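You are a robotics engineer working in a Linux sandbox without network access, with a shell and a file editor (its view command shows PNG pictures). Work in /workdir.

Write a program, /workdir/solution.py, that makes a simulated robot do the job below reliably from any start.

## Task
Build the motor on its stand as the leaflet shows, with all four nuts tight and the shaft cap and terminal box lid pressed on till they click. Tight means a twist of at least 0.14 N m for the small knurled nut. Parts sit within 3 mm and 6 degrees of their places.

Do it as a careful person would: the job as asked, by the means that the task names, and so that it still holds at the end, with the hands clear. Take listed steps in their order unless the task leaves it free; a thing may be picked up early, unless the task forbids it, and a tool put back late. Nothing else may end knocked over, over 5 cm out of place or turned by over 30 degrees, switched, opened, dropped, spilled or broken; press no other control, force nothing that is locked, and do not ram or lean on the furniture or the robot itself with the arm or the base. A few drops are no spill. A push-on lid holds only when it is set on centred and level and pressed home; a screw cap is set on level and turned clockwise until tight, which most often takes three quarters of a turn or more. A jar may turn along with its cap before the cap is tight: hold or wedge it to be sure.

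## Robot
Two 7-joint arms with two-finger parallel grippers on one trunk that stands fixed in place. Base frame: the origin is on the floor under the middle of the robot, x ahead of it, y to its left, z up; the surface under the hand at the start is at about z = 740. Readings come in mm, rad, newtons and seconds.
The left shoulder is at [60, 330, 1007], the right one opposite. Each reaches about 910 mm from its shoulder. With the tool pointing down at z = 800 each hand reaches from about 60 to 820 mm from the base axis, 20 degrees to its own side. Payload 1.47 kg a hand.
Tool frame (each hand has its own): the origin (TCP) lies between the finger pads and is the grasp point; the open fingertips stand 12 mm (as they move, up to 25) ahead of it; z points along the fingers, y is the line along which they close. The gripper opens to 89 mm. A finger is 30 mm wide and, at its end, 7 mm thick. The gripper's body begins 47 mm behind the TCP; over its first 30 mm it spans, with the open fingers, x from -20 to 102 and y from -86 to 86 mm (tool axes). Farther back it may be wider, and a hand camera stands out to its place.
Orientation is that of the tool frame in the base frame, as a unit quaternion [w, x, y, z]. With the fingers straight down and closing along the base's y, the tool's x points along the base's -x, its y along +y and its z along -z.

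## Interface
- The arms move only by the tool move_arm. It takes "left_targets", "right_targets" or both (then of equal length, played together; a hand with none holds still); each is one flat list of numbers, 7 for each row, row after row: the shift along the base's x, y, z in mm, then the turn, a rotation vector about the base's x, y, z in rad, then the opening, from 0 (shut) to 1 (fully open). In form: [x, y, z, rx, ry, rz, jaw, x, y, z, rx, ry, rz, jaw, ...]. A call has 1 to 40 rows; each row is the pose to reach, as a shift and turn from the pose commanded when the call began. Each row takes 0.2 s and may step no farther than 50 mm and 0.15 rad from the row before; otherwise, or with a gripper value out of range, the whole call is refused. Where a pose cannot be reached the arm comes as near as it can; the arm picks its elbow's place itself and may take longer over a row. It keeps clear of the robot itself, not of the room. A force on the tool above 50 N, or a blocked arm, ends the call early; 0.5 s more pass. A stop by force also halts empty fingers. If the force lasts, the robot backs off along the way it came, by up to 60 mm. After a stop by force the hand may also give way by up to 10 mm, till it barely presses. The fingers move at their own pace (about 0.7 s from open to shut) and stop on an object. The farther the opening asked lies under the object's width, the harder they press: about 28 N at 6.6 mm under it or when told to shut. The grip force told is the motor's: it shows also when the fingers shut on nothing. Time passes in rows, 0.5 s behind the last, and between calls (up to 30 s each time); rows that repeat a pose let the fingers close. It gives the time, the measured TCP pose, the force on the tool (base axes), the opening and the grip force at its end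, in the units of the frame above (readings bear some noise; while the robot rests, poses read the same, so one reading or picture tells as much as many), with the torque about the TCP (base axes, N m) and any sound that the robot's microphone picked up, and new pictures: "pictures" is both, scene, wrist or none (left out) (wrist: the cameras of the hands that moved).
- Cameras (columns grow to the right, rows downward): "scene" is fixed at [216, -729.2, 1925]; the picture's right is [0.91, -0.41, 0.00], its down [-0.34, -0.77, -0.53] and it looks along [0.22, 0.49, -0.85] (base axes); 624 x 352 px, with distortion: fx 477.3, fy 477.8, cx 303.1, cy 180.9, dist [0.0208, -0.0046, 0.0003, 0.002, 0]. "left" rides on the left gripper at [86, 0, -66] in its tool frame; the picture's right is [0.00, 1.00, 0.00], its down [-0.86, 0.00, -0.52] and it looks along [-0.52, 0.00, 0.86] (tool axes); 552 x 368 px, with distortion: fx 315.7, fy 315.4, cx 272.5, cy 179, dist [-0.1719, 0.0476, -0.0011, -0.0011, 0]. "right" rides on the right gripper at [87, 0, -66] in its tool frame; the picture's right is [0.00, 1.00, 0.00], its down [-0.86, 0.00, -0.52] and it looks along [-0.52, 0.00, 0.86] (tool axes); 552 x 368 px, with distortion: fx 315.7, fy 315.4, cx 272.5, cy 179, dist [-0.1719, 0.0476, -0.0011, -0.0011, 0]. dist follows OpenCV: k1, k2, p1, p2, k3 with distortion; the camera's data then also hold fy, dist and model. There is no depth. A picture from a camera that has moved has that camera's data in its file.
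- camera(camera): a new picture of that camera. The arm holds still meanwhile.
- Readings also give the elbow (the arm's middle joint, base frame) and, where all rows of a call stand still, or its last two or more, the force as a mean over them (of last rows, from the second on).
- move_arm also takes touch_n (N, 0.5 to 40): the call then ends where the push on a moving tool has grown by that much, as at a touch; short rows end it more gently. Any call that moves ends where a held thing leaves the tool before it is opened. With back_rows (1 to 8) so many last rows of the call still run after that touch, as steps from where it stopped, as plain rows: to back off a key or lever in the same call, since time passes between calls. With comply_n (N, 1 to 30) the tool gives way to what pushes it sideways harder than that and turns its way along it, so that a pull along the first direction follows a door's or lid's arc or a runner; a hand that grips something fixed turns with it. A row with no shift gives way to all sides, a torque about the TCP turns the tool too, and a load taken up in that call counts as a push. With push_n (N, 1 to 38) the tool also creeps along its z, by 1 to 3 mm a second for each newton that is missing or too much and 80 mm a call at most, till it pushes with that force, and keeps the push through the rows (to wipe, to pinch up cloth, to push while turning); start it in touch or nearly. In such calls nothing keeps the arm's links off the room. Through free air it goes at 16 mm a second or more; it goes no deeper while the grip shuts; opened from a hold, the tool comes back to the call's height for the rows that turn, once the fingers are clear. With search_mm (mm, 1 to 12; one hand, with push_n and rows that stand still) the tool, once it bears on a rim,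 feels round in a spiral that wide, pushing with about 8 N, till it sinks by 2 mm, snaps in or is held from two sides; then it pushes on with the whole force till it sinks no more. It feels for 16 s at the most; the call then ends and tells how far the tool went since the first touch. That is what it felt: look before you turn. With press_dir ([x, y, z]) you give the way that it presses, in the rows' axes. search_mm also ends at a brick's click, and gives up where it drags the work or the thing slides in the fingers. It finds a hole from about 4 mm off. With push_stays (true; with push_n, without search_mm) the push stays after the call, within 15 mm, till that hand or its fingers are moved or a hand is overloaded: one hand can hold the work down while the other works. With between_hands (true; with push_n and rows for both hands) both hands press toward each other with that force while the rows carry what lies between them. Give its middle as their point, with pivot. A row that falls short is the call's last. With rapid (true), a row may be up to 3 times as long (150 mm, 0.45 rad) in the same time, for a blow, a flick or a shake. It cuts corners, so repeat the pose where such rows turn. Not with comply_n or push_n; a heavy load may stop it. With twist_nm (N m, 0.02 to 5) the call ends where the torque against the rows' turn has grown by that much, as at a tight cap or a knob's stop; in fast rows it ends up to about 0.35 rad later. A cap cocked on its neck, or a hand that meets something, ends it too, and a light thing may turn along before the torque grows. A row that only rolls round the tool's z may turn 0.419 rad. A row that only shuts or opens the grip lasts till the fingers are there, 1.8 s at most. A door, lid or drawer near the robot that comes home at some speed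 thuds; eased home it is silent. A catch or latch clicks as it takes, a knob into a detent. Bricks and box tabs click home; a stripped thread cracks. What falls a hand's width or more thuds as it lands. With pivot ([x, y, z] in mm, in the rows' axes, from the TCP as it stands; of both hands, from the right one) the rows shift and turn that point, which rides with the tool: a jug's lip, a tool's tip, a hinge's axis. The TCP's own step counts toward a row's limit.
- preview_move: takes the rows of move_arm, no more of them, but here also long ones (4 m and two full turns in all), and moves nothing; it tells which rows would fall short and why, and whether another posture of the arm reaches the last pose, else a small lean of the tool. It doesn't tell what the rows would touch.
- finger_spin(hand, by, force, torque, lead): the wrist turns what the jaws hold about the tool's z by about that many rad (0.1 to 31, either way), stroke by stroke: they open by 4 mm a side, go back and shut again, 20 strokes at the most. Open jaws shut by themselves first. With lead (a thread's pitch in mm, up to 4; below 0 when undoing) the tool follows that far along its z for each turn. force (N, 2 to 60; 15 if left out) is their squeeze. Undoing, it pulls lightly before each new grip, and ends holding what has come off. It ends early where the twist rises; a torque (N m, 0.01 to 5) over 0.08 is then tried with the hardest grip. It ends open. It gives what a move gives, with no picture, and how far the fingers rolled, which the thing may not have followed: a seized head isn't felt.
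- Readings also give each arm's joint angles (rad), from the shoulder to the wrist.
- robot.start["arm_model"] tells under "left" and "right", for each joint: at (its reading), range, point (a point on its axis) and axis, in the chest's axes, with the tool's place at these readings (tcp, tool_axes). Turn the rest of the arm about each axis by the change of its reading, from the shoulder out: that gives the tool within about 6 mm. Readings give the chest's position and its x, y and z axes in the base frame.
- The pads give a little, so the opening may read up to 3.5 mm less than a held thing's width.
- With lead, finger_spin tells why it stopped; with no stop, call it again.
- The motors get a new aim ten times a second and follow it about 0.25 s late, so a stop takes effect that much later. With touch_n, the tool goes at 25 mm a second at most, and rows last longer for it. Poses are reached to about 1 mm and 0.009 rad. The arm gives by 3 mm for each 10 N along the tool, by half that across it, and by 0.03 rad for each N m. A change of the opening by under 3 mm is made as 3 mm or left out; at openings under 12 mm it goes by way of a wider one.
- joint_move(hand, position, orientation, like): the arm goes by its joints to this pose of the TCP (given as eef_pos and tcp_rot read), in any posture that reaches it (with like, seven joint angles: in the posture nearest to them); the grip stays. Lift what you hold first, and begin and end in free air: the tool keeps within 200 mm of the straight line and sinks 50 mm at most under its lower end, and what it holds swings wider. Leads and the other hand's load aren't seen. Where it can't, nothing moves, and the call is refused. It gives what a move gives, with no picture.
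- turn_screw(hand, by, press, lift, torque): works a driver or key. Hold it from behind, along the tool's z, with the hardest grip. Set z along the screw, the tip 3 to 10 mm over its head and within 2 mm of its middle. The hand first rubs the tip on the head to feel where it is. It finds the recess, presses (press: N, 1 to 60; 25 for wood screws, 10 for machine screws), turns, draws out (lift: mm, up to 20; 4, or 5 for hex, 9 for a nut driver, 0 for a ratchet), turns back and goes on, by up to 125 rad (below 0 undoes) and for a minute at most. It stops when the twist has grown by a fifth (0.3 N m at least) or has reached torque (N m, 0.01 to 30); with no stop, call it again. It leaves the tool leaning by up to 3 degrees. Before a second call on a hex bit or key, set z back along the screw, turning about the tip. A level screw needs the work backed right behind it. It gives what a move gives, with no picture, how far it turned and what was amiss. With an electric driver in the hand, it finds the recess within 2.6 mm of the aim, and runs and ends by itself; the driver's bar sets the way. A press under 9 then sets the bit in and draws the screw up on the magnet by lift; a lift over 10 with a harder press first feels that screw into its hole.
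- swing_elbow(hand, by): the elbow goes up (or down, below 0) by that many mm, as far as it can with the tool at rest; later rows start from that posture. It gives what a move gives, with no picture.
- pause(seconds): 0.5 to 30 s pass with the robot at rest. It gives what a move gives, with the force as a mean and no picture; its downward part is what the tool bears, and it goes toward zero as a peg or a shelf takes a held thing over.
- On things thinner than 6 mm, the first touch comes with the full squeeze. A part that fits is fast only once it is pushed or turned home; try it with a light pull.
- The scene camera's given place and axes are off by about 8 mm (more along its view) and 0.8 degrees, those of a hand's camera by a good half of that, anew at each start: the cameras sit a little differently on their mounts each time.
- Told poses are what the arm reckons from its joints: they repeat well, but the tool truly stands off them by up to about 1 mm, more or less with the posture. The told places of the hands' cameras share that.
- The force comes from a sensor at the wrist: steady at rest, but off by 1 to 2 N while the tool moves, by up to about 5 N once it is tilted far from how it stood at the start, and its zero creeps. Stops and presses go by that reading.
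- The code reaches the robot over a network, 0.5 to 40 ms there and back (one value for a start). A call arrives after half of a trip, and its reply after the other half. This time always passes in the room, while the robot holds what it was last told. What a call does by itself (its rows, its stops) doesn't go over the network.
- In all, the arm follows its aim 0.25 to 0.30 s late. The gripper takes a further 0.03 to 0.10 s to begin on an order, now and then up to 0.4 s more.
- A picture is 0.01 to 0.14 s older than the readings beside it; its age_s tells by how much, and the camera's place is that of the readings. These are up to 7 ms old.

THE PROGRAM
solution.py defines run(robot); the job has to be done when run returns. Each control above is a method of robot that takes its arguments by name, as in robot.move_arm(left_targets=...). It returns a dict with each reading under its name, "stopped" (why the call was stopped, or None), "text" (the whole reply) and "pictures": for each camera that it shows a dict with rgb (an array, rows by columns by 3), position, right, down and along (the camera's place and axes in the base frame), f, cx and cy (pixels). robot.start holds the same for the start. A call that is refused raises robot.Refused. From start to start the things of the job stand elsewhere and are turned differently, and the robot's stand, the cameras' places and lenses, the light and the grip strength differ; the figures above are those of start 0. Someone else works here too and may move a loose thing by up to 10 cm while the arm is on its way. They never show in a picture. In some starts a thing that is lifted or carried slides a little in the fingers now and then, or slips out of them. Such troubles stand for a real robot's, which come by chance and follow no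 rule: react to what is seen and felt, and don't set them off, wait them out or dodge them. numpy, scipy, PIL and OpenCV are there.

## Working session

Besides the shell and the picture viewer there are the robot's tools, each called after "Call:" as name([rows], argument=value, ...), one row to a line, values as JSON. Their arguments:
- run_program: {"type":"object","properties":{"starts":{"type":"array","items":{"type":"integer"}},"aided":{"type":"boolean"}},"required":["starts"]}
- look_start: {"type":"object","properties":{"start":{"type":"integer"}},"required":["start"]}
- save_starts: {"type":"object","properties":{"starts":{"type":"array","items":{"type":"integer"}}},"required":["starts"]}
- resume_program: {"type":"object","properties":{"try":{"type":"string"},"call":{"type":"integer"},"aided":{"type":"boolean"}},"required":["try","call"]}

Start 0 reads:
time_s: 0.0
left_eef_pos: [428.5, 174.6, 1052.1]
left_tcp_rot: [0.0, 0.0, 1.0, 0.0]
left_force: [0.0, 0.0, 0.0]
left_ft_torque: [0.0, 0.0, 0.0]
left_finger_gap: 88.8
left_gripper_force: 0.1
left_joint angles: [0.689, -0.279, -0.251, 2.075, -0.07, 1.337, -2.679]
left_elbow: [43.9, 359.9, 1302.9]
right_eef_pos: [395.3, -239.2, 1040.4]
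right_tcp_rot: [-0.001, 0.001, 1.0, -0.002]
right_force: [0.0, 0.0, 0.0]
right_ft_torque: [0.0, 0.0, 0.0]
right_finger_gap: 88.8
right_gripper_force: 0.0
right_joint angles: [1.321, -0.7, -0.778, 2.231, -0.473, 1.468, -2.412]
right_elbow: [56.1, -494.1, 1255.2]
chest position: [0.1, -0.1, 1006.9]
chest axes: [[1.0, -0.0002, 0.0], [0.0002, 1.0, 0.0], [0.0, 0.0, 1.0]]
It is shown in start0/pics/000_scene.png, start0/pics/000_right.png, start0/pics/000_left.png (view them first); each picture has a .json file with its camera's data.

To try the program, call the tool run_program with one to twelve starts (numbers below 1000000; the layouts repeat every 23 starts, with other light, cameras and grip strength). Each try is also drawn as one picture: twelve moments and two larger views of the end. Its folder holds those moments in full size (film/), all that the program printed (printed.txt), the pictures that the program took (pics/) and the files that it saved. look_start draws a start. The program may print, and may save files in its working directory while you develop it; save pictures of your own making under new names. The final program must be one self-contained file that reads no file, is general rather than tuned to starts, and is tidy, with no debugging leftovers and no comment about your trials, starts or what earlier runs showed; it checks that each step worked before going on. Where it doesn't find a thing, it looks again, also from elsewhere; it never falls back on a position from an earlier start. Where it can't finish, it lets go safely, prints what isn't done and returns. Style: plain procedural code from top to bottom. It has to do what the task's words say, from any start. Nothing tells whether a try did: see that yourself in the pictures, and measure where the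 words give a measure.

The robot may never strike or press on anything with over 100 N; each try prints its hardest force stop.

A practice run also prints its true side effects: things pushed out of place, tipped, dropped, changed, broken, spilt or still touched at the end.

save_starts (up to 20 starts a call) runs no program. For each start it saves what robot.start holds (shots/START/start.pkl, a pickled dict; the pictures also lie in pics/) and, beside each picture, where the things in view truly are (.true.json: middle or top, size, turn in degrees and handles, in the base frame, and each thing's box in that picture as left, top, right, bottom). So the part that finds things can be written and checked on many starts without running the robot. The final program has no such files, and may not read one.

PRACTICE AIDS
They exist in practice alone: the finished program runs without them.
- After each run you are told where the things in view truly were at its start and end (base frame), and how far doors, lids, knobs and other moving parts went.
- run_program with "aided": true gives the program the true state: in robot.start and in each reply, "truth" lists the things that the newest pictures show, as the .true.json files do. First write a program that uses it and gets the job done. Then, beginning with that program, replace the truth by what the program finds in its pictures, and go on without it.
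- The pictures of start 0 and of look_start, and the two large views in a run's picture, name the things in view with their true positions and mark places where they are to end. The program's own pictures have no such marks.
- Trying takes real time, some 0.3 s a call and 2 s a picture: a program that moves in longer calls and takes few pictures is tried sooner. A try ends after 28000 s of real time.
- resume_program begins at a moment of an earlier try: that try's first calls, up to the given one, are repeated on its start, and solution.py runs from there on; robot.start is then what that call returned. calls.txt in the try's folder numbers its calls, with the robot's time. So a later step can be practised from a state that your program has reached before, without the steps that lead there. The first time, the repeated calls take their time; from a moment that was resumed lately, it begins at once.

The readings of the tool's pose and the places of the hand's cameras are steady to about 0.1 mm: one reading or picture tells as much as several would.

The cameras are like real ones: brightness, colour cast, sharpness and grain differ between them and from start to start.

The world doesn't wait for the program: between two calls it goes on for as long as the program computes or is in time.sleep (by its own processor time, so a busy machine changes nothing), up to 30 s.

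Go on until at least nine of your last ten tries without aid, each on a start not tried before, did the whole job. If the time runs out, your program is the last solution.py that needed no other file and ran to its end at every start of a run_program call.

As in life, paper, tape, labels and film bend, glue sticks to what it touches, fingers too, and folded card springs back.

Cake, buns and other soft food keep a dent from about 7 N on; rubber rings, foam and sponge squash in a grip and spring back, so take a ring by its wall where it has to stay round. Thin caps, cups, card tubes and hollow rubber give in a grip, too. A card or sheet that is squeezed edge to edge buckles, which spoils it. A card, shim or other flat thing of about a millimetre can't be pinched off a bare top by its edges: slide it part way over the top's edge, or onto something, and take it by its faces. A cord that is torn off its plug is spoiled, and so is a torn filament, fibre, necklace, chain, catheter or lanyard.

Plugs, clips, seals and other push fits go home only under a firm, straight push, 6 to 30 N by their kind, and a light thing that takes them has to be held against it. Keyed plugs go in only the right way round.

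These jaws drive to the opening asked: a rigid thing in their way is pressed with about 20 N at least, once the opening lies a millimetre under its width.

```bash
cd /workdir; ls -laR . | head -50; cat start0/pics/*.json; nproc; free -g; python3 -V
```

```text
.:
total 16
drwxr-xr-x  4 agent agent 4096 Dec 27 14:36 .
drwxr-xr-x 22 root  root  4096 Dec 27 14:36 ..
drwxr-xr-x  2 agent agent 4096 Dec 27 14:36 pics
drwxr-xr-x  3 agent agent 4096 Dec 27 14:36 start0

./pics:
total 8
drwxr-xr-x 2 agent agent 4096 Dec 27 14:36 .
drwxr-xr-x 4 agent agent 4096 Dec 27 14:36 ..

./start0:
total 12
drwxr-xr-x 3 agent agent 4096 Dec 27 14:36 .
drwxr-xr-x 4 agent agent 4096 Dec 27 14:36 ..
drwxr-xr-x 2 agent agent 4096 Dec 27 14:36 pics

./start0/pics:
total 956
drwxr-xr-x 2 agent agent   4096 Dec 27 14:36 .
drwxr-xr-x 3 agent agent   4096 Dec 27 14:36 ..
-rw-r--r-- 1 agent agent    272 Jan  1  1970 000_left.json
-rw-r--r-- 1 agent agent 305556 Jan  1  1970 000_left.png
-rw-r--r-- 1 agent agent    273 Jan  1  1970 000_right.json
-rw-r--r-- 1 agent agent 294453 Jan  1  1970 000_right.png
-rw-r--r-- 1 agent agent    271 Jan  1  1970 000_scene.json
-rw-r--r-- 1 agent agent 355333 Jan  1  1970 000_scene.png
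{"position": [341.3, 174.1, 1118.3], "right": [-0.0012, 1.0, 0.0016], "down": [0.8553, 0.0001, 0.5181], "along": [0.5181, 0.002, -0.8553], "f": 315.7, "cx": 272.5, "cy": 179.0, "fy": 315.4, "dist": [-0.1719, 0.0476, -0.0011, -0.0011, 0], "model": "radial", "age_s": 0.106}{"position": [308.5, -239.0, 1107.7], "right": [0.0003, 1.0, -0.0018], "down": [0.8559, 0.0007, 0.517], "along": [0.517, -0.0017, -0.8559], "f": 315.7, "cx": 272.5, "cy": 179.0, "fy": 315.4, "dist": [-0.1719, 0.0476, -0.0011, -0.0011, 0], "model": "radial", "age_s": 0.083}{"position": [216.0, -729.2, 1925.0], "right": [0.913, -0.4079, 0.0], "down": [-0.3448, -0.772, -0.534], "along": [0.2178, 0.4875, -0.8455], "f": 477.3, "cx": 303.1, "cy": 180.9, "fy": 477.8, "dist": [0.0208, -0.0046, 0.0003, 0.002, 0], "model": "radial", "age_s": 0.095}2
               total        used        free      shared  buff/cache   available
Mem:               3           0           3           0           0           3
Swap:              0           0           0
Python 3.13.15
```

View /workdir/start0/pics/000_scene.png

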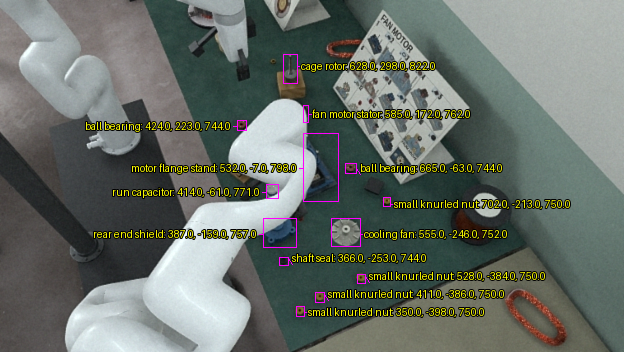

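View /workdir/start0/pics/000_right.png

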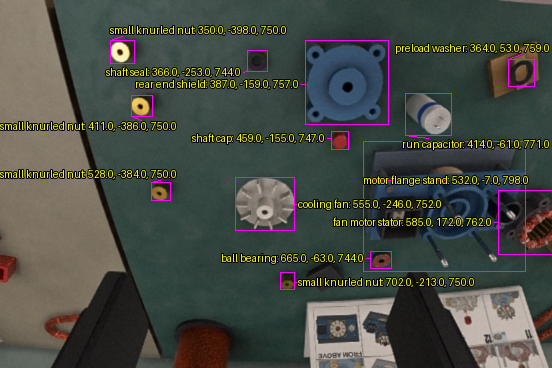

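View /workdir/start0/pics/000_left.png

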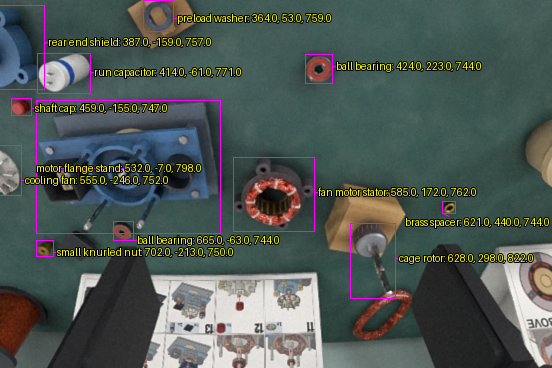

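Call:
save_starts(starts=[0,1,2,3,4,5,6,7,8,9,10,11,12,13,14,15,16,17,18,19])

```text
shots/0: start.pkl, pics/000_scene.true.json, pics/000_right.true.json, pics/000_left.true.json
shots/1: start.pkl, pics/000_scene.true.json, pics/000_right.true.json, pics/000_left.true.json
shots/2: start.pkl, pics/000_scene.true.json, pics/000_right.true.json, pics/000_left.true.json
shots/3: start.pkl, pics/000_scene.true.json, pics/000_right.true.json, pics/000_left.true.json
shots/4: start.pkl, pics/000_scene.true.json, pics/000_right.true.json, pics/000_left.true.json
shots/5: start.pkl, pics/000_scene.true.json, pics/000_right.true.json, pics/000_left.true.json
shots/6: start.pkl, pics/000_scene.true.json, pics/000_right.true.json, pics/000_left.true.json
shots/7: start.pkl, pics/000_scene.true.json, pics/000_right.true.json, pics/000_left.true.json
shots/8: start.pkl, pics/000_scene.true.json, pics/000_right.true.json, pics/000_left.true.json
shots/9: start.pkl, pics/000_scene.true.json, pics/000_right.true.json, pics/000_left.true.json
shots/10: start.pkl, pics/000_scene.true.json, pics/000_right.true.json, pics/000_left.true.json
shots/11: start.pkl, pics/000_scene.true.json, pics/000_right.true.json, pics/000_left.true.json
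shots/12: start.pkl, pics/000_scene.true.json, pics/000_right.true.json, pics/000_left.true.json
shots/13: start.pkl, pics/000_scene.true.json, pics/000_right.true.json, pics/000_left.true.json
shots/14: start.pkl, pics/000_scene.true.json, pics/000_right.true.json, pics/000_left.true.json
shots/15: start.pkl, pics/000_scene.true.json, pics/000_right.true.json, pics/000_left.true.json
shots/16: start.pkl, pics/000_scene.true.json, pics/000_right.true.json, pics/000_left.true.json
shots/17: start.pkl, pics/000_scene.true.json, pics/000_right.true.json, pics/000_left.true.json
shots/18: start.pkl, pics/000_scene.true.json, pics/000_right.true.json, pics/000_left.true.json
shots/19: start.pkl, pics/000_scene.true.json, pics/000_right.true.json, pics/000_left.true.json
```

Call:
look_start(start=1)

```text
time_s: 0.0
left_eef_pos: [422.4, 189.4, 1043.9]
left_tcp_rot: [-0.001, -0.002, 1.0, -0.001]
left_force: [0.0, 0.0, 0.0]
left_ft_torque: [0.0, 0.0, 0.0]
left_finger_gap: 88.8
left_gripper_force: 0.1
left_joint angles: [0.679, -0.318, -0.267, 2.131, -0.084, 1.319, -2.693]
left_elbow: [35.2, 368.1, 1301.1]
right_eef_pos: [443.1, -132.9, 1050.0]
right_tcp_rot: [0.0, 0.0, 1.0, 0.0]
right_force: [0.0, 0.0, 0.0]
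right_ft_torque: [0.0, 0.0, 0.0]
right_finger_gap: 88.8
right_gripper_force: 0.0
right_joint angles: [0.97, -0.185, -0.452, 1.979, -0.082, 1.328, -2.597]
right_elbow: [75.0, -349.0, 1304.1]
chest position: [-0.1, 0.1, 1006.9]
chest axes: [[1.0, 0.0, 0.0], [0.0, 1.0, 0.0], [0.0, 0.0, 1.0]]
pictures: runs/002_start1/pics/000_scene.png, runs/002_start1/pics/000_right.png, runs/002_start1/pics/000_left.png
```

```bash
cd /workdir; cat shots/0/pics/000_left.true.json; echo; cat shots/0/pics/000_right.true.json; echo; cat shots/0/pics/000_scene.true.json; python3 -c "
import pickle
d=pickle.load(open('shots/0/start.pkl','rb'))
for k,v in d.items():
    if k=='pictures':
        for c,p in v.items(): print(c,{a:(b if a!='rgb' else b.shape) for a,b in p.items()})
    else: print(k,repr(v))
"; pip list 2>/dev/null
```

```text
{"time_s": 0.0, "things": [{"name": "motor flange stand", "centre": [532.0, -7.0, 798.0], "size": [204.0, 130.0, 117.0], "yaw": -86.0, "tilt": 0, "foot_top_z": [740.0, 857.0], "box": [36, 100, 220, 233]}, {"name": "preload washer", "centre": [364.0, 53.0, 759.0], "size": [29.0, 28.0, 2.0], "yaw": -65.0, "tilt": 0, "foot_top_z": [758.0, 760.0], "box": [143, 0, 173, 31]}, {"name": "ball bearing", "centre": [665.0, -63.0, 744.0], "size": [30.0, 30.0, 9.0], "yaw": -139.0, "tilt": 0, "foot_top_z": [740.0, 749.0], "box": [113, 221, 133, 240]}, {"name": "fan motor stator", "centre": [585.0, 172.0, 762.0], "size": [82.0, 82.0, 44.0], "yaw": 61.0, "tilt": 0, "foot_top_z": [740.0, 784.0], "box": [233, 157, 314, 231]}, {"name": "cage rotor", "centre": [628.0, 298.0, 822.0], "size": [43.0, 43.0, 146.0], "yaw": -103.0, "tilt": 0, "foot_top_z": [749.0, 895.0], "box": [350, 223, 395, 298]}, {"name": "brass spacer", "centre": [621.0, 440.0, 744.0], "size": [17.0, 17.0, 8.0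], "yaw": 35.0, "tilt": 0, "foot_top_z": [740.0, 748.0], "box": [442, 201, 455, 213]}, {"name": "ball bearing", "centre": [424.0, 223.0, 744.0], "size": [30.0, 30.0, 9.0], "yaw": 170.0, "tilt": 0, "foot_top_z": [740.0, 749.0], "box": [305, 54, 332, 83]}, {"name": "rear end shield", "centre": [387.0, -159.0, 757.0], "size": [82.0, 82.0, 35.0], "yaw": -176.0, "tilt": 0, "foot_top_z": [740.0, 775.0], "box": [-19, 5, 44, 89]}, {"name": "shaft seal", "centre": [366.0, -253.0, 744.0], "size": [21.0, 21.0, 8.0], "yaw": 4.0, "tilt": 0, "foot_top_z": [740.0, 748.0]}, {"name": "cooling fan", "centre": [555.0, -246.0, 752.0], "size": [80.0, 76.0, 24.0], "yaw": 121.0, "tilt": 0, "foot_top_z": [740.0, 764.0], "box": [-21, 145, 21, 195]}, {"name": "run capacitor", "centre": [414.0, -61.0, 771.0], "size": [30.0, 30.0, 63.0], "yaw": -111.0, "tilt": 0, "foot_top_z": [740.0, 803.0], "box": [37, 53, 90, 93]}, {"name": "small knurled nut", "centre": [528.0, -384.0, 750.0], "size": [21.0, 20.0, 21.0], "yaw": -127.0, "tilt": 0, "foot_top_z": [740.0, 761.0]}, {"name": "small knurled nut", "centre": [702.0, -213.0, 750.0], "size": [21.0, 20.0, 21.0], "yaw": -128.0, "tilt": 0, "foot_top_z": [740.0, 761.0], "box": [36, 240, 53, 256]}, {"name": "small knurled nut", "centre": [411.0, -386.0, 750.0], "size": [21.0, 20.0, 21.0], "yaw": -30.0, "tilt": 0, "foot_top_z": [740.0, 761.0]}, {"name": "small knurled nut", "centre": [350.0, -398.0, 750.0], "size": [21.0, 20.0, 21.0], "yaw": 97.0, "tilt": 0, "foot_top_z": [740.0, 761.0]}, {"name": "shaft cap", "centre": [459.0, -155.0, 747.0], "size": [18.0, 18.0, 15.0], "yaw": -1.0, "tilt": 0, "foot_top_z": [740.0, 755.0], "box": [11, 98, 31, 115]}]}
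{"time_s": 0.0, "things": [{"name": "motor flange stand", "centre": [532.0, -7.0, 798.0], "size": [204.0, 130.0, 117.0], "yaw": -86.0, "tilt": 0, "foot_top_z": [740.0, 857.0], "box": [363, 141, 525, 271]}, {"name": "preload washer", "centre": [364.0, 53.0, 759.0], "size": [29.0, 28.0, 2.0], "yaw": -65.0, "tilt": 0, "foot_top_z": [758.0, 760.0], "box": [508, 59, 534, 86]}, {"name": "ball bearing", "centre": [665.0, -63.0, 744.0], "size": [30.0, 30.0, 9.0], "yaw": -139.0, "tilt": 0, "foot_top_z": [740.0, 749.0], "box": [370, 251, 391, 268]}, {"name": "fan motor stator", "centre": [585.0, 172.0, 762.0], "size": [82.0, 82.0, 44.0], "yaw": 61.0, "tilt": 0, "foot_top_z": [740.0, 784.0], "box": [498, 190, 563, 254]}, {"name": "cage rotor", "centre": [628.0, 298.0, 822.0], "size": [43.0, 43.0, 146.0], "yaw": -103.0, "tilt": 0, "foot_top_z": [749.0, 895.0]}, {"name": "brass spacer", "centre": [621.0, 440.0, 744.0], "size": [17.0, 17.0, 8.0], "yaw": 35.0, "tilt": 0, "foot_top_z": [740.0, 748.0]}, {"name": "ball bearing", "centre": [424.0, 223.0, 744.0], "size": [30.0, 30.0, 9.0], "yaw": 170.0, "tilt": 0, "foot_top_z": [740.0, 749.0]}, {"name": "rear end shield", "centre": [387.0, -159.0, 757.0], "size": [82.0, 82.0, 35.0], "yaw": -176.0, "tilt": 0, "foot_top_z": [740.0, 775.0], "box": [305, 40, 388, 124]}, {"name": "shaft seal", "centre": [366.0, -253.0, 744.0], "size": [21.0, 21.0, 8.0], "yaw": 4.0, "tilt": 0, "foot_top_z": [740.0, 748.0], "box": [247, 50, 267, 71]}, {"name": "cooling fan", "centre": [555.0, -246.0, 752.0], "size": [80.0, 76.0, 24.0], "yaw": 121.0, "tilt": 0, "foot_top_z": [740.0, 764.0], "box": [235, 177, 294, 230]}, {"name": "run capacitor", "centre": [414.0, -61.0, 771.0], "size": [30.0, 30.0, 63.0], "yaw": -111.0, "tilt": 0, "foot_top_z": [740.0, 803.0], "box":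 [405, 93, 451, 135]}, {"name": "small knurled nut", "centre": [528.0, -384.0, 750.0], "size": [21.0, 20.0, 21.0], "yaw": -127.0, "tilt": 0, "foot_top_z": [740.0, 761.0], "box": [151, 182, 170, 200]}, {"name": "small knurled nut", "centre": [702.0, -213.0, 750.0], "size": [21.0, 20.0, 21.0], "yaw": -128.0, "tilt": 0, "foot_top_z": [740.0, 761.0], "box": [280, 272, 294, 289]}, {"name": "small knurled nut", "centre": [411.0, -386.0, 750.0], "size": [21.0, 20.0, 21.0], "yaw": -30.0, "tilt": 0, "foot_top_z": [740.0, 761.0], "box": [131, 95, 152, 116]}, {"name": "small knurled nut", "centre": [350.0, -398.0, 750.0], "size": [21.0, 20.0, 21.0], "yaw": 97.0, "tilt": 0, "foot_top_z": [740.0, 761.0], "box": [110, 40, 134, 63]}, {"name": "shaft cap", "centre": [459.0, -155.0, 747.0], "size": [18.0, 18.0, 15.0], "yaw": -1.0, "tilt": 0, "foot_top_z": [740.0, 755.0], "box": [331, 131, 348, 149]}]}
{"time_s": 0.0, "things": [{"name": "motor flange stand", "centre": [532.0, -7.0, 798.0], "size": [204.0, 130.0, 117.0], "yaw": -86.0, "tilt": 0, "foot_top_z": [740.0, 857.0], "box": [303, 133, 338, 201]}, {"name": "preload washer", "centre": [364.0, 53.0, 759.0], "size": [29.0, 28.0, 2.0], "yaw": -65.0, "tilt": 0, "foot_top_z": [758.0, 760.0]}, {"name": "ball bearing", "centre": [665.0, -63.0, 744.0], "size": [30.0, 30.0, 9.0], "yaw": -139.0, "tilt": 0, "foot_top_z": [740.0, 749.0], "box": [345, 163, 356, 173]}, {"name": "fan motor stator", "centre": [585.0, 172.0, 762.0], "size": [82.0, 82.0, 44.0], "yaw": 61.0, "tilt": 0, "foot_top_z": [740.0, 784.0], "box": [303, 105, 308, 122]}, {"name": "cage rotor", "centre": [628.0, 298.0, 822.0], "size": [43.0, 43.0, 146.0], "yaw": -103.0, "tilt": 0, "foot_top_z": [749.0, 895.0], "box": [283, 54, 297, 83]}, {"name": "brass spacer", "centre": [621.0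, 440.0, 744.0], "size": [17.0, 17.0, 8.0], "yaw": 35.0, "tilt": 0, "foot_top_z": [740.0, 748.0]}, {"name": "ball bearing", "centre": [424.0, 223.0, 744.0], "size": [30.0, 30.0, 9.0], "yaw": 170.0, "tilt": 0, "foot_top_z": [740.0, 749.0], "box": [237, 120, 246, 130]}, {"name": "rear end shield", "centre": [387.0, -159.0, 757.0], "size": [82.0, 82.0, 35.0], "yaw": -176.0, "tilt": 0, "foot_top_z": [740.0, 775.0], "box": [263, 218, 296, 247]}, {"name": "shaft seal", "centre": [366.0, -253.0, 744.0], "size": [21.0, 21.0, 8.0], "yaw": 4.0, "tilt": 0, "foot_top_z": [740.0, 748.0], "box": [279, 257, 288, 265]}, {"name": "cooling fan", "centre": [555.0, -246.0, 752.0], "size": [80.0, 76.0, 24.0], "yaw": 121.0, "tilt": 0, "foot_top_z": [740.0, 764.0], "box": [331, 218, 360, 246]}, {"name": "run capacitor", "centre": [414.0, -61.0, 771.0], "size": [30.0, 30.0, 63.0], "yaw": -111.0, "tilt": 0, "foot_top_z": [740.0, 803.0], "box": [266, 184, 278, 198]}, {"name": "small knurled nut", "centre": [528.0, -384.0, 750.0], "size": [21.0, 20.0, 21.0], "yaw": -127.0, "tilt": 0, "foot_top_z": [740.0, 761.0], "box": [357, 274, 365, 283]}, {"name": "small knurled nut", "centre": [702.0, -213.0, 750.0], "size": [21.0, 20.0, 21.0], "yaw": -128.0, "tilt": 0, "foot_top_z": [740.0, 761.0], "box": [383, 197, 390, 206]}, {"name": "small knurled nut", "centre": [411.0, -386.0, 750.0], "size": [21.0, 20.0, 21.0], "yaw": -30.0, "tilt": 0, "foot_top_z": [740.0, 761.0], "box": [315, 292, 324, 302]}, {"name": "small knurled nut", "centre": [350.0, -398.0, 750.0], "size": [21.0, 20.0, 21.0], "yaw": 97.0, "tilt": 0, "foot_top_z": [740.0, 761.0], "box": [296, 306, 304, 316]}, {"name": "shaft cap", "centre": [459.0, -155.0, 747.0], "size": [18.0, 18.0, 15.0], "yaw": -1.0, "tilt": 0, "foot_top_z": [740.0, 755.0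]}]}stopped None
text 'time_s: 0.0\nleft_eef_pos: [428.5, 174.6, 1052.1]\nleft_tcp_rot: [0.0, 0.0, 1.0, 0.0]\nleft_force: [0.0, 0.0, 0.0]\nleft_ft_torque: [0.0, 0.0, 0.0]\nleft_finger_gap: 88.8\nleft_gripper_force: 0.1\nleft_joint angles: [0.689, -0.279, -0.251, 2.075, -0.07, 1.337, -2.679]\nleft_elbow: [43.9, 359.9, 1302.9]\nright_eef_pos: [395.3, -239.2, 1040.4]\nright_tcp_rot: [-0.001, 0.001, 1.0, -0.002]\nright_force: [0.0, 0.0, 0.0]\nright_ft_torque: [0.0, 0.0, 0.0]\nright_finger_gap: 88.8\nright_gripper_force: 0.0\nright_joint angles: [1.321, -0.7, -0.778, 2.231, -0.473, 1.468, -2.412]\nright_elbow: [56.1, -494.1, 1255.2]\nchest position: [0.1, -0.1, 1006.9]\nchest axes: [[1.0, -0.0002, 0.0], [0.0002, 1.0, 0.0], [0.0, 0.0, 1.0]]'
time_s 0.0
left_eef_pos [428.5, 174.6, 1052.1]
left_tcp_rot [0.0, 0.0, 1.0, 0.0]
left_force [0.0, 0.0, 0.0]
left_ft_torque [0.0, 0.0, 0.0]
left_finger_gap 88.8
left_gripper_force 0.1
left_joint angles [0.689, -0.279, -0.251, 2.075, -0.07, 1.337, -2.679]
left_elbow [43.9, 359.9, 1302.9]
right_eef_pos [395.3, -239.2, 1040.4]
right_tcp_rot [-0.001, 0.001, 1.0, -0.002]
right_force [0.0, 0.0, 0.0]
right_ft_torque [0.0, 0.0, 0.0]
right_finger_gap 88.8
right_gripper_force 0.0
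right_joint angles [1.321, -0.7, -0.778, 2.231, -0.473, 1.468, -2.412]
right_elbow [56.1, -494.1, 1255.2]
chest position [0.1, -0.1, 1006.9]
chest axes [[1.0, -0.0002, 0.0], [0.0002, 1.0, 0.0], [0.0, 0.0, 1.0]]
scene {'position': array([ 216. , -729.2, 1925. ]), 'right': array([ 0.913 , -0.4079,  0.    ]), 'down': array([-0.3448, -0.772 , -0.534 ]), 'along': array([ 0.2178,  0.4875, -0.8455]), 'f': 477.3, 'cx': 303.1, 'cy': 180.9, 'fy': 477.8, 'dist': array([ 0.0208, -0.0046,  0.0003,  0.002 ,  0.    ]), 'model': 'radial', 'age_s': 0.095, 'rgb': (352, 624, 3)}
right {'position': array([ 308.5, -239. , 1107.7]), 'right': array([ 3.0e-04,  1.0e+00, -1.8e-03]), 'down': array([8.559e-01, 7.000e-04, 5.170e-01]), 'along': array([ 0.517 , -0.0017, -0.8559]), 'f': 315.7, 'cx': 272.5, 'cy': 179.0, 'fy': 315.4, 'dist': array([-0.1719,  0.0476, -0.0011, -0.0011,  0.    ]), 'model': 'radial', 'age_s': 0.083, 'rgb': (368, 552, 3)}
left {'position': array([ 341.3,  174.1, 1118.3]), 'right': array([-0.0012,  1.    ,  0.0016]), 'down': array([8.553e-01, 1.000e-04, 5.181e-01]), 'along': array([ 0.5181,  0.002 , -0.8553]), 'f': 315.7, 'cx': 272.5, 'cy': 179.0, 'fy': 315.4, 'dist': array([-0.1719,  0.0476, -0.0011, -0.0011,  0.    ]), 'model': 'radial', 'age_s': 0.106, 'rgb': (368, 552, 3)}
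arm_model {'left': {'at': [0.68906, -0.27873, -0.25203, 2.07502, -0.07051, 1.33745, -2.67891], 'range': [[-3.05433, 3.05433], [-2.02458, 2.05949], [-3.05433, 3.05433], [-0.05236, 3.15905], [-3.05433, 3.05433], [-1.65806, 3.10669], [-3.05433, 3.05433]], 'point': [[60.0, 330.0, 0.0], [60.0, 330.0, 0.0], [-2.2, 381.3, 281.7], [43.8, 360.3, 295.7], [360.4, 208.5, 291.7], [360.4, 208.5, 291.7], [428.5, 174.6, 194.7]], 'axis': [[0.0, 0.0, -1.0], [0.6358, 0.7719, 0.0], [0.2124, -0.175, -0.9614], [0.4306, 0.8999, -0.0686], [-0.8706, 0.4342, 0.2312], [0.4463, 0.8949, -0.0001], [0.0, 0.0001, 1.0]], 'slides': [False, False, False, False, False, False, False], 'tcp': [428.5, 174.5, 44.9], 'tool_axes': [[-1.0, -0.0002, 0.0], [-0.0002, 1.0, -0.0001], [0.0, -0.0001, -1.0]]}, 'right': {'at': [1.32069, -0.69935, -0.77789, 2.23036, -0.47368, 1.46747, -2.41152], 'range': [[-3.05433, 3.05433], [-2.02458, 2.05949], [-3.05433, 3.05433], [-0.05236, 3.15905], [-3.05433, 3.05433], [-1.65806, 3.10669], [-3.05433, 3.05433]], 'point': [[60.0, -330.0, 0.0], [60.0, -330.0, 0.0], [13.3, -512.8, 224.2], [56.1, -494.2, 248.3], [339.0, -288.7, 280.4], [339.0, -288.7, 280.4], [395.6, -238.4, 183.2]], 'axis': [[0.0, 0.0, 1.0], [-0.9689, 0.2476, 0.0], [-0.1594, -0.6237, 0.7652], [-0.5572, 0.6967, 0.4518], [0.7417, 0.6623, -0.1065], [-0.6662, 0.7458, -0.002], [-0.0012, -0.0037, -1.0]], 'slides': [False, False, False, False, False, False, False], 'tcp': [395.4, -239.0, 33.4], 'tool_axes': [[-1.0, 0.001, 0.0012], [0.001, 1.0, -0.0037], [-0.0012, -0.0037, -1.0]]}}
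```

View /workdir/runs/002_start1/pics/000_scene.png

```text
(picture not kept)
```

```bash
cd /workdir; mkdir -p tmp; cat > tmp/mont.py <<'E'
import pickle,numpy as np,cv2,sys
for part,rng in enumerate([range(0,6),range(6,12),range(12,20)]):
    ims=[]
    for s in rng:
        d=pickle.load(open(f'shots/{s}/start.pkl','rb'))
        im=d['pictures']['scene']['rgb'][:,:,::-1].copy()
        print(s,im.shape,d['pictures']['left']['rgb'].shape,d['pictures']['left']['f'],d['pictures']['scene']['position'],d['chest position'],d['left_eef_pos'],d['right_eef_pos'])
        im=cv2.resize(im,(624,352))
        cv2.putText(im,str(s),(5,25),0,1,(0,255,255),2)
        ims.append(im)
    rows=[np.hstack(ims[i:i+2]) for i in range(0,len(ims),2)]
    cv2.imwrite(f'tmp/m{part}.png',np.vstack(rows))
E
python3 tmp/mont.py; python3 -c "import cv2,scipy,numpy;print(cv2.__version__,scipy.__version__,numpy.__version__)"; python3 - <<'E'
import json
for s in range(20):
    T={}
    for c in ['scene','left','right']:
        for t in json.load(open(f'/workdir/shots/{s}/pics/000_{c}.true.json'))['things']:
            T[(t['name'],tuple(t['centre']))]=t
    print(s,len(T),'; '.join(f"{k[0].split()[-1]} {int(k[1][0])},{int(k[1][1])}"+(f" y{t['yaw']:.0f} z{t['foot_top_z'][0]}" if 'stand' in k[0] else '') for k,t in T.items()))
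E
```

```text
0 (352, 624, 3) (368, 552, 3) 315.7 [ 216.  -729.2 1925. ] [0.1, -0.1, 1006.9] [428.5, 174.6, 1052.1] [395.3, -239.2, 1040.4]
1 (352, 624, 3) (368, 552, 3) 315.7 [ 300.9  142.5 1894.3] [-0.1, 0.1, 1006.9] [422.4, 189.4, 1043.9] [443.1, -132.9, 1050.0]
2 (352, 624, 3) (368, 552, 3) 315.7 [ 142.1  699.4 1411.2] [0.1, 0.0, 1006.9] [457.7, 69.8, 1006.1] [431.6, -266.2, 1007.7]
3 (352, 624, 3) (368, 552, 3) 315.7 [ 392.4  788.3 1563.1] [-0.2, 0.0, 1007.0] [390.5, 248.1, 1074.5] [436.6, -154.2, 1046.7]
4 (352, 624, 3) (368, 552, 3) 315.7 [ 210.7  815.5 1430.2] [0.0, 0.3, 1007.0] [432.5, 164.0, 1032.0] [412.0, -211.1, 1036.1]
5 (352, 624, 3) (368, 552, 3) 315.7 [ 359.5 -710.9 1420.6] [-0.0, 0.1, 1007.1] [378.4, 101.1, 1080.8] [348.1, -179.6, 1099.5]
6 (352, 624, 3) (368, 552, 3) 315.7 [ 110.8 1158.6 1547.1] [-0.0, 0.1, 1007.0] [356.1, 163.0, 1107.4] [435.9, -155.7, 1004.8]
7 (352, 624, 3) (368, 552, 3) 315.7 [ 224.4  639.  1352.5] [-0.0, 0.1, 1006.9] [498.5, 74.0, 1105.2] [465.1, -282.7, 1029.7]
8 (352, 624, 3) (368, 552, 3) 315.7 [ 411.3  613.1 1593.2] [0.1, 0.0, 1007.1] [438.3, 148.6, 1048.8] [425.1, -182.4, 1002.8]
9 (352, 624, 3) (368, 552, 3) 315.7 [ 191.6  -47.6 1794.4] [0.1, -0.0, 1007.0] [438.2, 148.3, 1043.8] [428.6, -175.9, 1052.0]
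10 (352, 624, 3) (368, 552, 3) 315.7 [ 127.2   25.6 1772.4] [-0.0, -0.2, 1007.1] [444.2, 130.7, 1019.6] [446.0, -292.6, 1018.7]
11 (352, 624, 3) (368, 552, 3) 315.7 [ 270.2  957.2 1462.9] [-0.0, 0.0, 1007.2] [370.9, 276.9, 1076.3] [454.7, -86.6, 1023.0]
12 (352, 624, 3) (368, 552, 3) 315.7 [ 462.9 -434.3 1575. ] [-0.1, 0.0, 1006.9] [390.3, 247.9, 1053.2] [382.2, -84.1, 1082.3]
13 (352, 624, 3) (368, 552, 3) 315.7 [ 130.6 -827.1 1263. ] [-0.1, 0.1, 1006.9] [447.3, 118.2, 1006.6] [401.1, -230.9, 1054.2]
14 (352, 624, 3) (368, 552, 3) 315.7 [ 118.5  708.4 1427.9] [0.0, 0.0, 1006.9] [448.7, 114.0, 1041.0] [397.3, -236.5, 1047.9]
15 (352, 624, 3) (368, 552, 3) 315.7 [ 247.3 -626.6 1883.6] [-0.2, 0.1, 1007.1] [423.6, 186.4, 1077.3] [431.1, -166.9, 1029.1]
16 (352, 624, 3) (368, 552, 3) 315.7 [ 373.1 -120.1 1774.6] [0.1, -0.1, 1007.0] [465.6, 208.2, 1052.1] [414.8, -206.9, 1059.4]
17 (352, 624, 3) (368, 552, 3) 315.7 [ 393.8 -746.2 1490.2] [0.0, -0.2, 1007.0] [431.3, 167.9, 1017.0] [426.4, -179.1, 1034.1]
18 (352, 624, 3) (368, 552, 3) 315.7 [  45.1 -378.9 1569.8] [-0.1, 0.1, 1007.0] [448.4, 115.9, 1052.7] [425.8, -250.5, 1109.7]
19 (352, 624, 3) (368, 552, 3) 315.7 [ 316.1  743.9 1350.9] [0.0, 0.2, 1006.9] [481.9, 105.4, 1015.8] [412.0, -211.2, 1038.8]
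4.12.0 1.16.1 2.3.5
0 16 stand 532,-7 y-86 z740.0; washer 364,53; bearing 665,-63; stator 585,172; rotor 628,298; spacer 621,440; bearing 424,223; shield 387,-159; seal 366,-253; fan 555,-246; capacitor 414,-61; nut 528,-384; nut 702,-213; nut 411,-386; nut 350,-398; cap 459,-155
1 16 stand 604,60 y-177 z740.0; washer 409,127; bearing 526,325; stator 492,508; rotor 612,339; spacer 699,164; bearing 783,339; shield 603,-141; seal 389,8; fan 758,-171; capacitor 665,235; nut 509,-301; nut 387,-238; nut 724,-316; nut 444,-174; cap 386,-106
2 16 stand 577,16 y-91 z740.0; washer 458,184; bearing 725,372; stator 425,37; rotor 606,185; spacer 583,330; bearing 711,260; shield 641,-170; seal 379,-396; fan 522,-366; capacitor 716,65; nut 515,-283; nut 690,-381; nut 630,-299; nut 493,-122; cap 408,-192
3 16 stand 716,106 y5 z740.0; washer 469,285; bearing 501,141; stator 609,268; rotor 785,438; spacer 528,407; bearing 620,492; shield 530,28; seal 425,-36; fan 700,-137; capacitor 693,442; nut 564,133; nut 513,-187; nut 452,133; nut 585,-163; cap 500,-74
4 16 stand 580,18 y-96 z740.0; washer 461,245; bearing 522,347; stator 522,457; rotor 566,214; spacer 436,156; bearing 418,-33; shield 515,-289; seal 690,-57; fan 635,-200; capacitor 660,190; nut 374,175; nut 388,-270; nut 588,-383; nut 426,-90; cap 650,-339
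5 16 stand 514,19 y160 z740.0; washer 437,203; bearing 609,201; stator 520,476; rotor 706,377; spacer 511,365; bearing 686,108; shield 524,-198; seal 575,-107; fan 498,-336; capacitor 633,-164; nut 636,-216; nut 682,-252; nut 406,-171; nut 384,-128; cap 735,-273
6 16 stand 491,55 y89 z740.0; washer 418,206; bearing 518,224; stator 484,476; rotor 608,371; spacer 379,284; bearing 584,242; shield 573,-118; seal 432,-201; fan 693,-272; capacitor 734,-119; nut 614,108; nut 488,-139; nut 514,-305; nut 582,-234; cap 461,-282
7 16 stand 630,-12 y-90 z740.0; washer 494,131; bearing 525,31; stator 600,159; rotor 688,272; spacer 810,169; bearing 461,66; shield 564,-188; seal 725,-156; fan 807,-341; capacitor 710,145; nut 698,-194; nut 647,-296; nut 494,-96; nut 527,-289; cap 496,-364
8 16 stand 582,52 y-8 z740.0; washer 495,259; bearing 623,365; stator 724,198; rotor 746,350; spacer 736,115; bearing 533,364; shield 766,-19; seal 508,-157; fan 684,-327; capacitor 599,185; nut 594,-164; nut 454,-186; nut 707,-199; nut 503,-265; cap 804,-259
9 16 stand 428,2 y-87 z740.0; washer 285,201; bearing 314,-34; stator 396,190; rotor 519,219; spacer 374,307; bearing 242,88; shield 603,-326; seal 227,-83; fan 424,-367; capacitor 558,-152; nut 312,-204; nut 555,98; nut 349,-339; nut 270,-385; cap 288,-91
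10 16 stand 479,-13 y-91 z740.0; washer 311,98; bearing 341,280; stator 468,342; rotor 521,184; spacer 318,186; bearing 378,203; shield 331,-19; seal 414,-262; fan 587,-203; capacitor 661,280; nut 619,39; nut 442,-316; nut 547,-317; nut 372,-198; cap 559,-420
11 16 stand 466,128 y-100 z740.0; washer 397,312; bearing 379,401; stator 501,507; rotor 527,338; spacer 408,485; bearing 630,289; shield 637,158; seal 640,-13; fan 702,-226; capacitor 657,461; nut 399,-124; nut 330,50; nut 395,-221; nut 355,90; cap 497,-112
12 16 stand 700,110 y0 z740.0; washer 481,203; bearing 719,329; stator 633,252; rotor 791,413; spacer 489,134; bearing 527,427; shield 576,-209; seal 644,-100; fan 768,-74; capacitor 741,243; nut 561,-40; nut 571,15; nut 496,7; nut 724,5; cap 641,-48
13 16 stand 555,-3 y-97 z740.0; washer 471,194; bearing 548,145; stator 446,432; rotor 632,210; spacer 418,-93; bearing 333,183; shield 479,-179; seal 342,-245; fan 613,-329; capacitor 381,71; nut 704,-121; nut 521,-456; nut 459,-380; nut 500,-255; cap 698,-244
14 16 stand 516,-54 y-101 z740.0; washer 345,71; bearing 349,185; stator 357,355; rotor 520,215; spacer 434,343; bearing 384,-64; shield 471,-257; seal 524,-367; fan 382,-412; capacitor 650,-140; nut 314,-40; nut 604,-211; nut 298,-202; nut 545,-456; cap 281,-123
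15 16 stand 587,52 y-100 z740.0; washer 447,189; bearing 724,209; stator 563,266; rotor 731,329; spacer 464,292; bearing 447,56; shield 655,-157; seal 469,-68; fan 627,-277; capacitor 575,392; nut 508,-161; nut 773,-87; nut 535,-323; nut 463,-174; cap 755,-181
16 16 stand 607,41 y29 z740.0; washer 516,239; bearing 427,43; stator 619,223; rotor 786,322; spacer 414,166; bearing 598,313; shield 819,-257; seal 399,-176; fan 641,-145; capacitor 412,119; nut 478,-192; nut 550,-297; nut 492,-344; nut 500,-102; cap 640,-299
17 16 stand 631,-29 y-91 z740.0; washer 447,146; bearing 513,-105; stator 613,156; rotor 649,288; spacer 464,233; bearing 812,185; shield 837,-332; seal 727,-260; fan 553,-301; capacitor 612,-193; nut 423,-365; nut 516,55; nut 429,-51; nut 731,-332; cap 540,-207
18 16 stand 590,59 y166 z740.0; washer 375,279; bearing 666,191; stator 401,48; rotor 528,426; spacer 508,340; bearing 592,255; shield 507,-103; seal 407,-87; fan 542,-234; capacitor 500,269; nut 379,-163; nut 613,-139; nut 502,-321; nut 445,-247; cap 461,-319
19 16 stand 633,-11 y-89 z740.0; washer 508,143; bearing 544,357; stator 549,263; rotor 674,255; spacer 604,363; bearing 427,97; shield 570,-197; seal 524,-305; fan 649,-336; capacitor 766,-28; nut 528,-105; nut 482,-128; nut 524,54; nut 487,5; cap 475,-300
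```

View /workdir/tmp/m0.png

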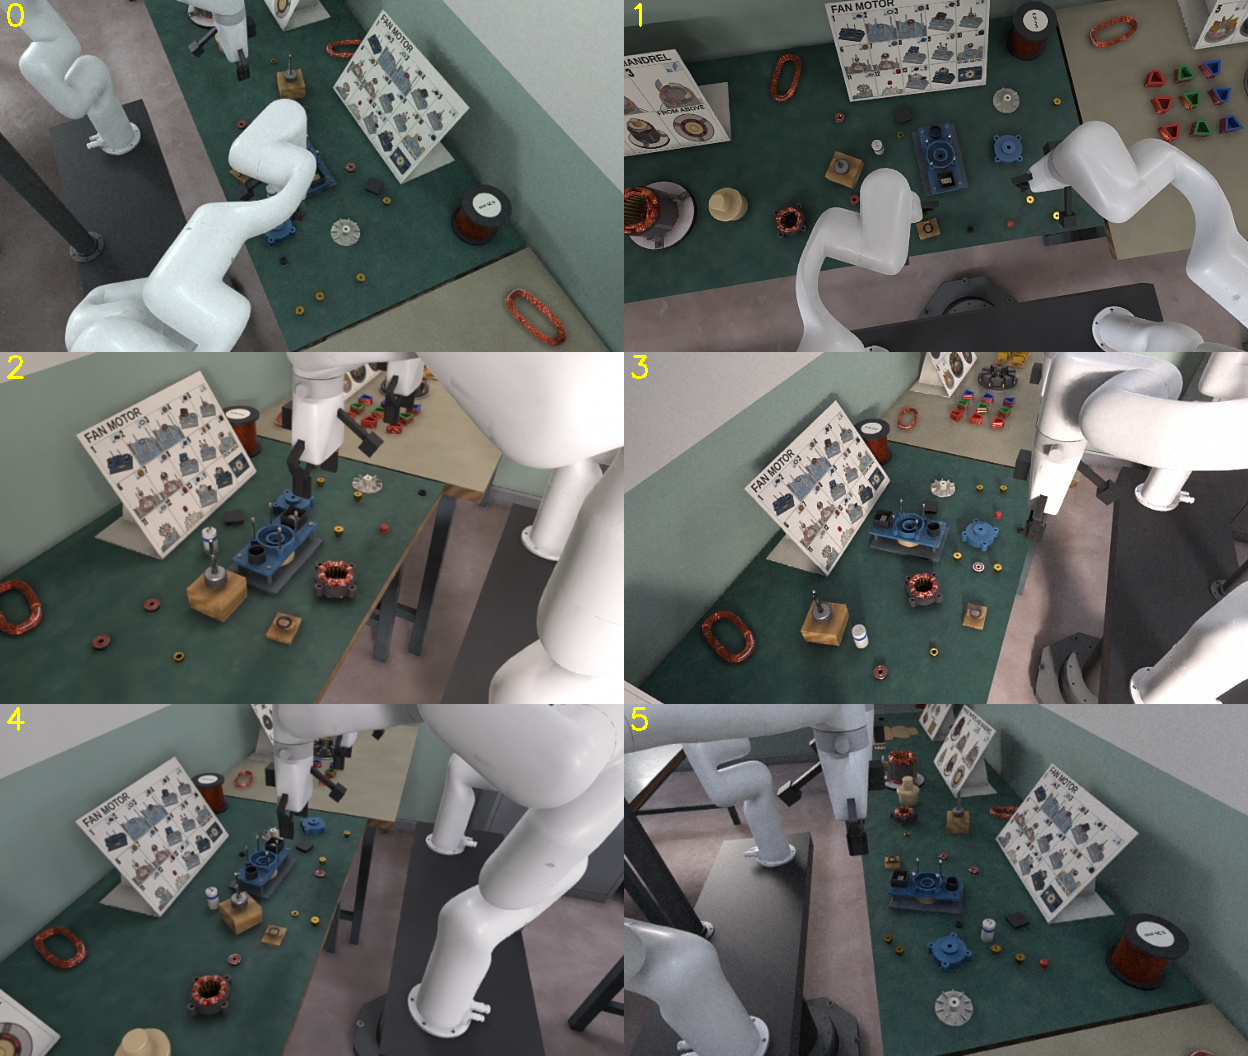

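View /workdir/tmp/m1.png

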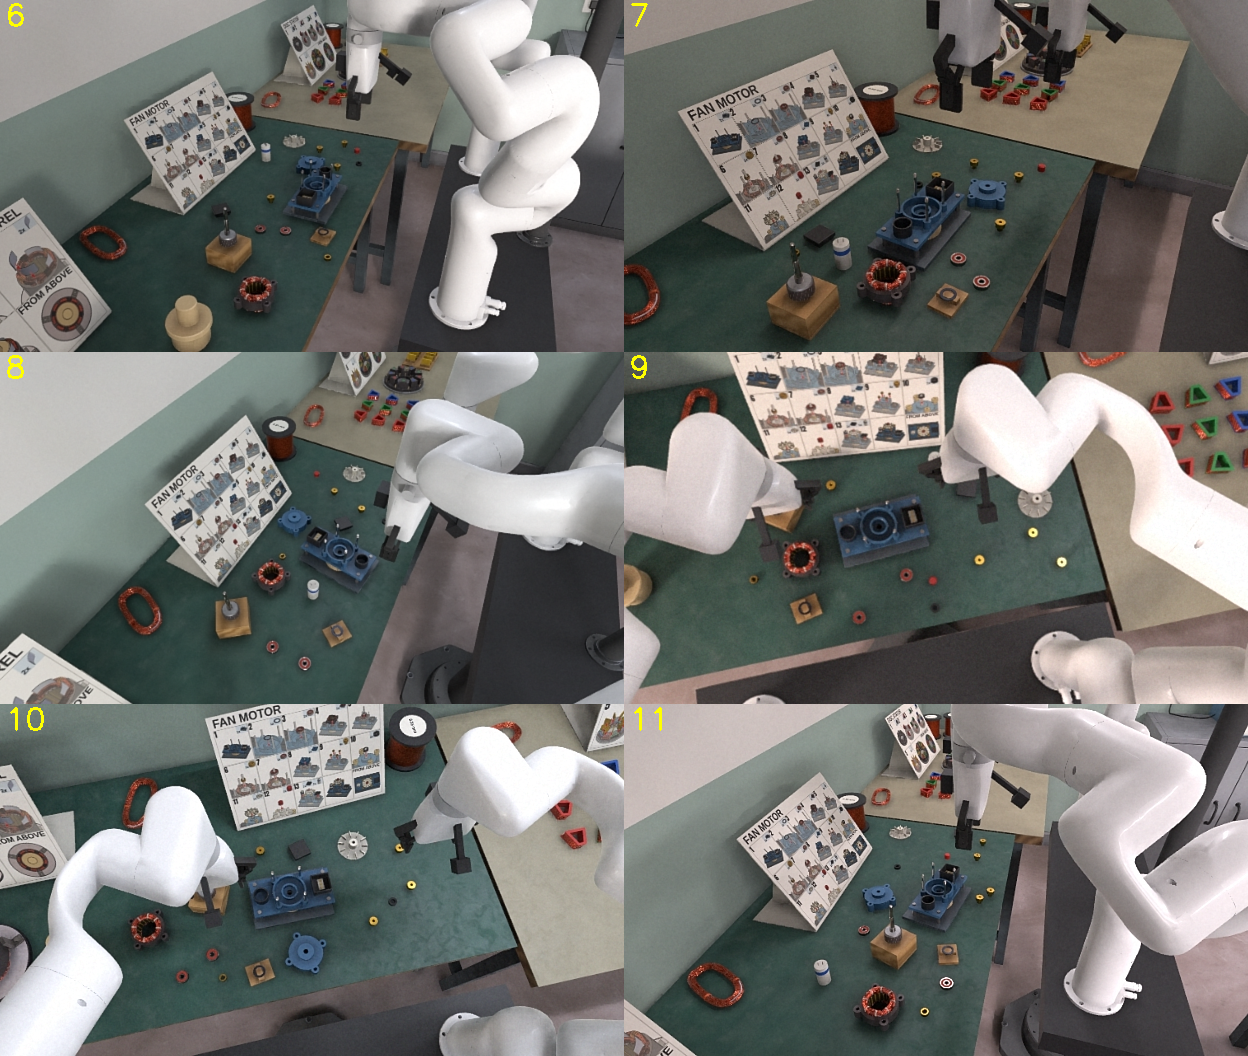

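View /workdir/tmp/m2.png

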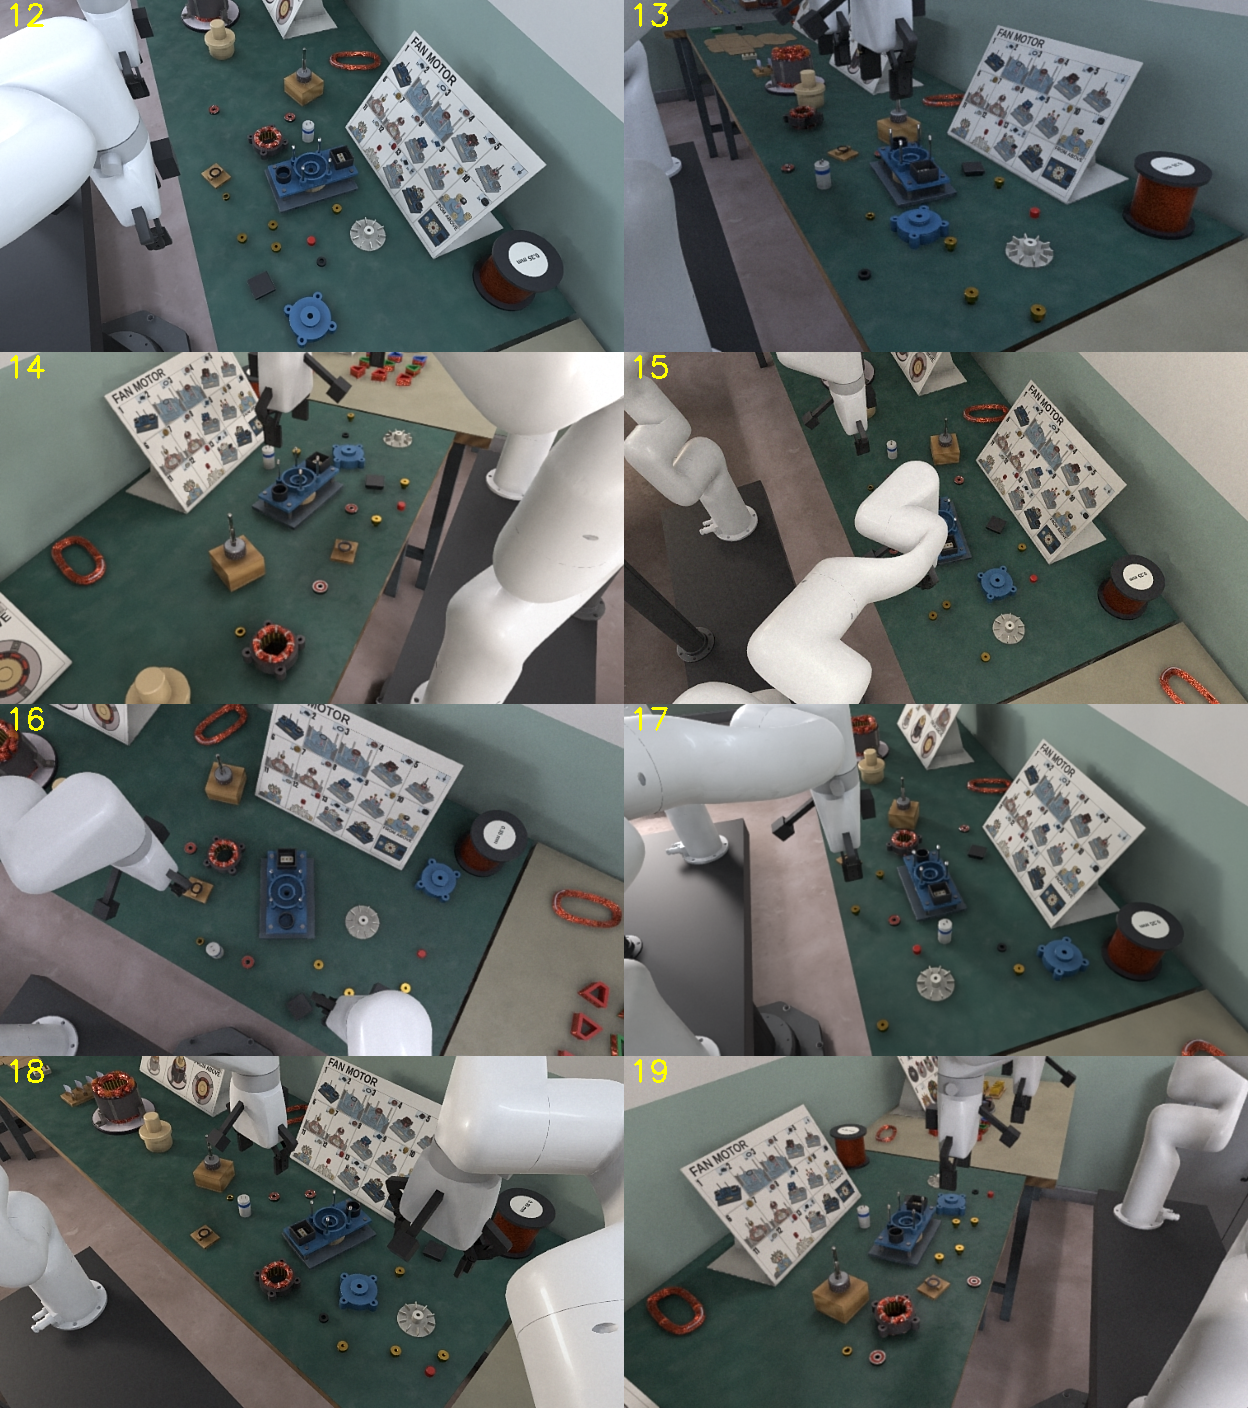

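Call:
save_starts(starts=[20,21,22,23,24,46])

```text
shots/20: start.pkl, pics/000_scene.true.json, pics/000_right.true.json, pics/000_left.true.json
shots/21: start.pkl, pics/000_scene.true.json, pics/000_right.true.json, pics/000_left.true.json
shots/22: start.pkl, pics/000_scene.true.json, pics/000_right.true.json, pics/000_left.true.json
shots/23: start.pkl, pics/000_scene.true.json, pics/000_right.true.json, pics/000_left.true.json
shots/24: start.pkl, pics/000_scene.true.json, pics/000_right.true.json, pics/000_left.true.json
shots/46: start.pkl, pics/000_scene.true.json, pics/000_right.true.json, pics/000_left.true.json
```

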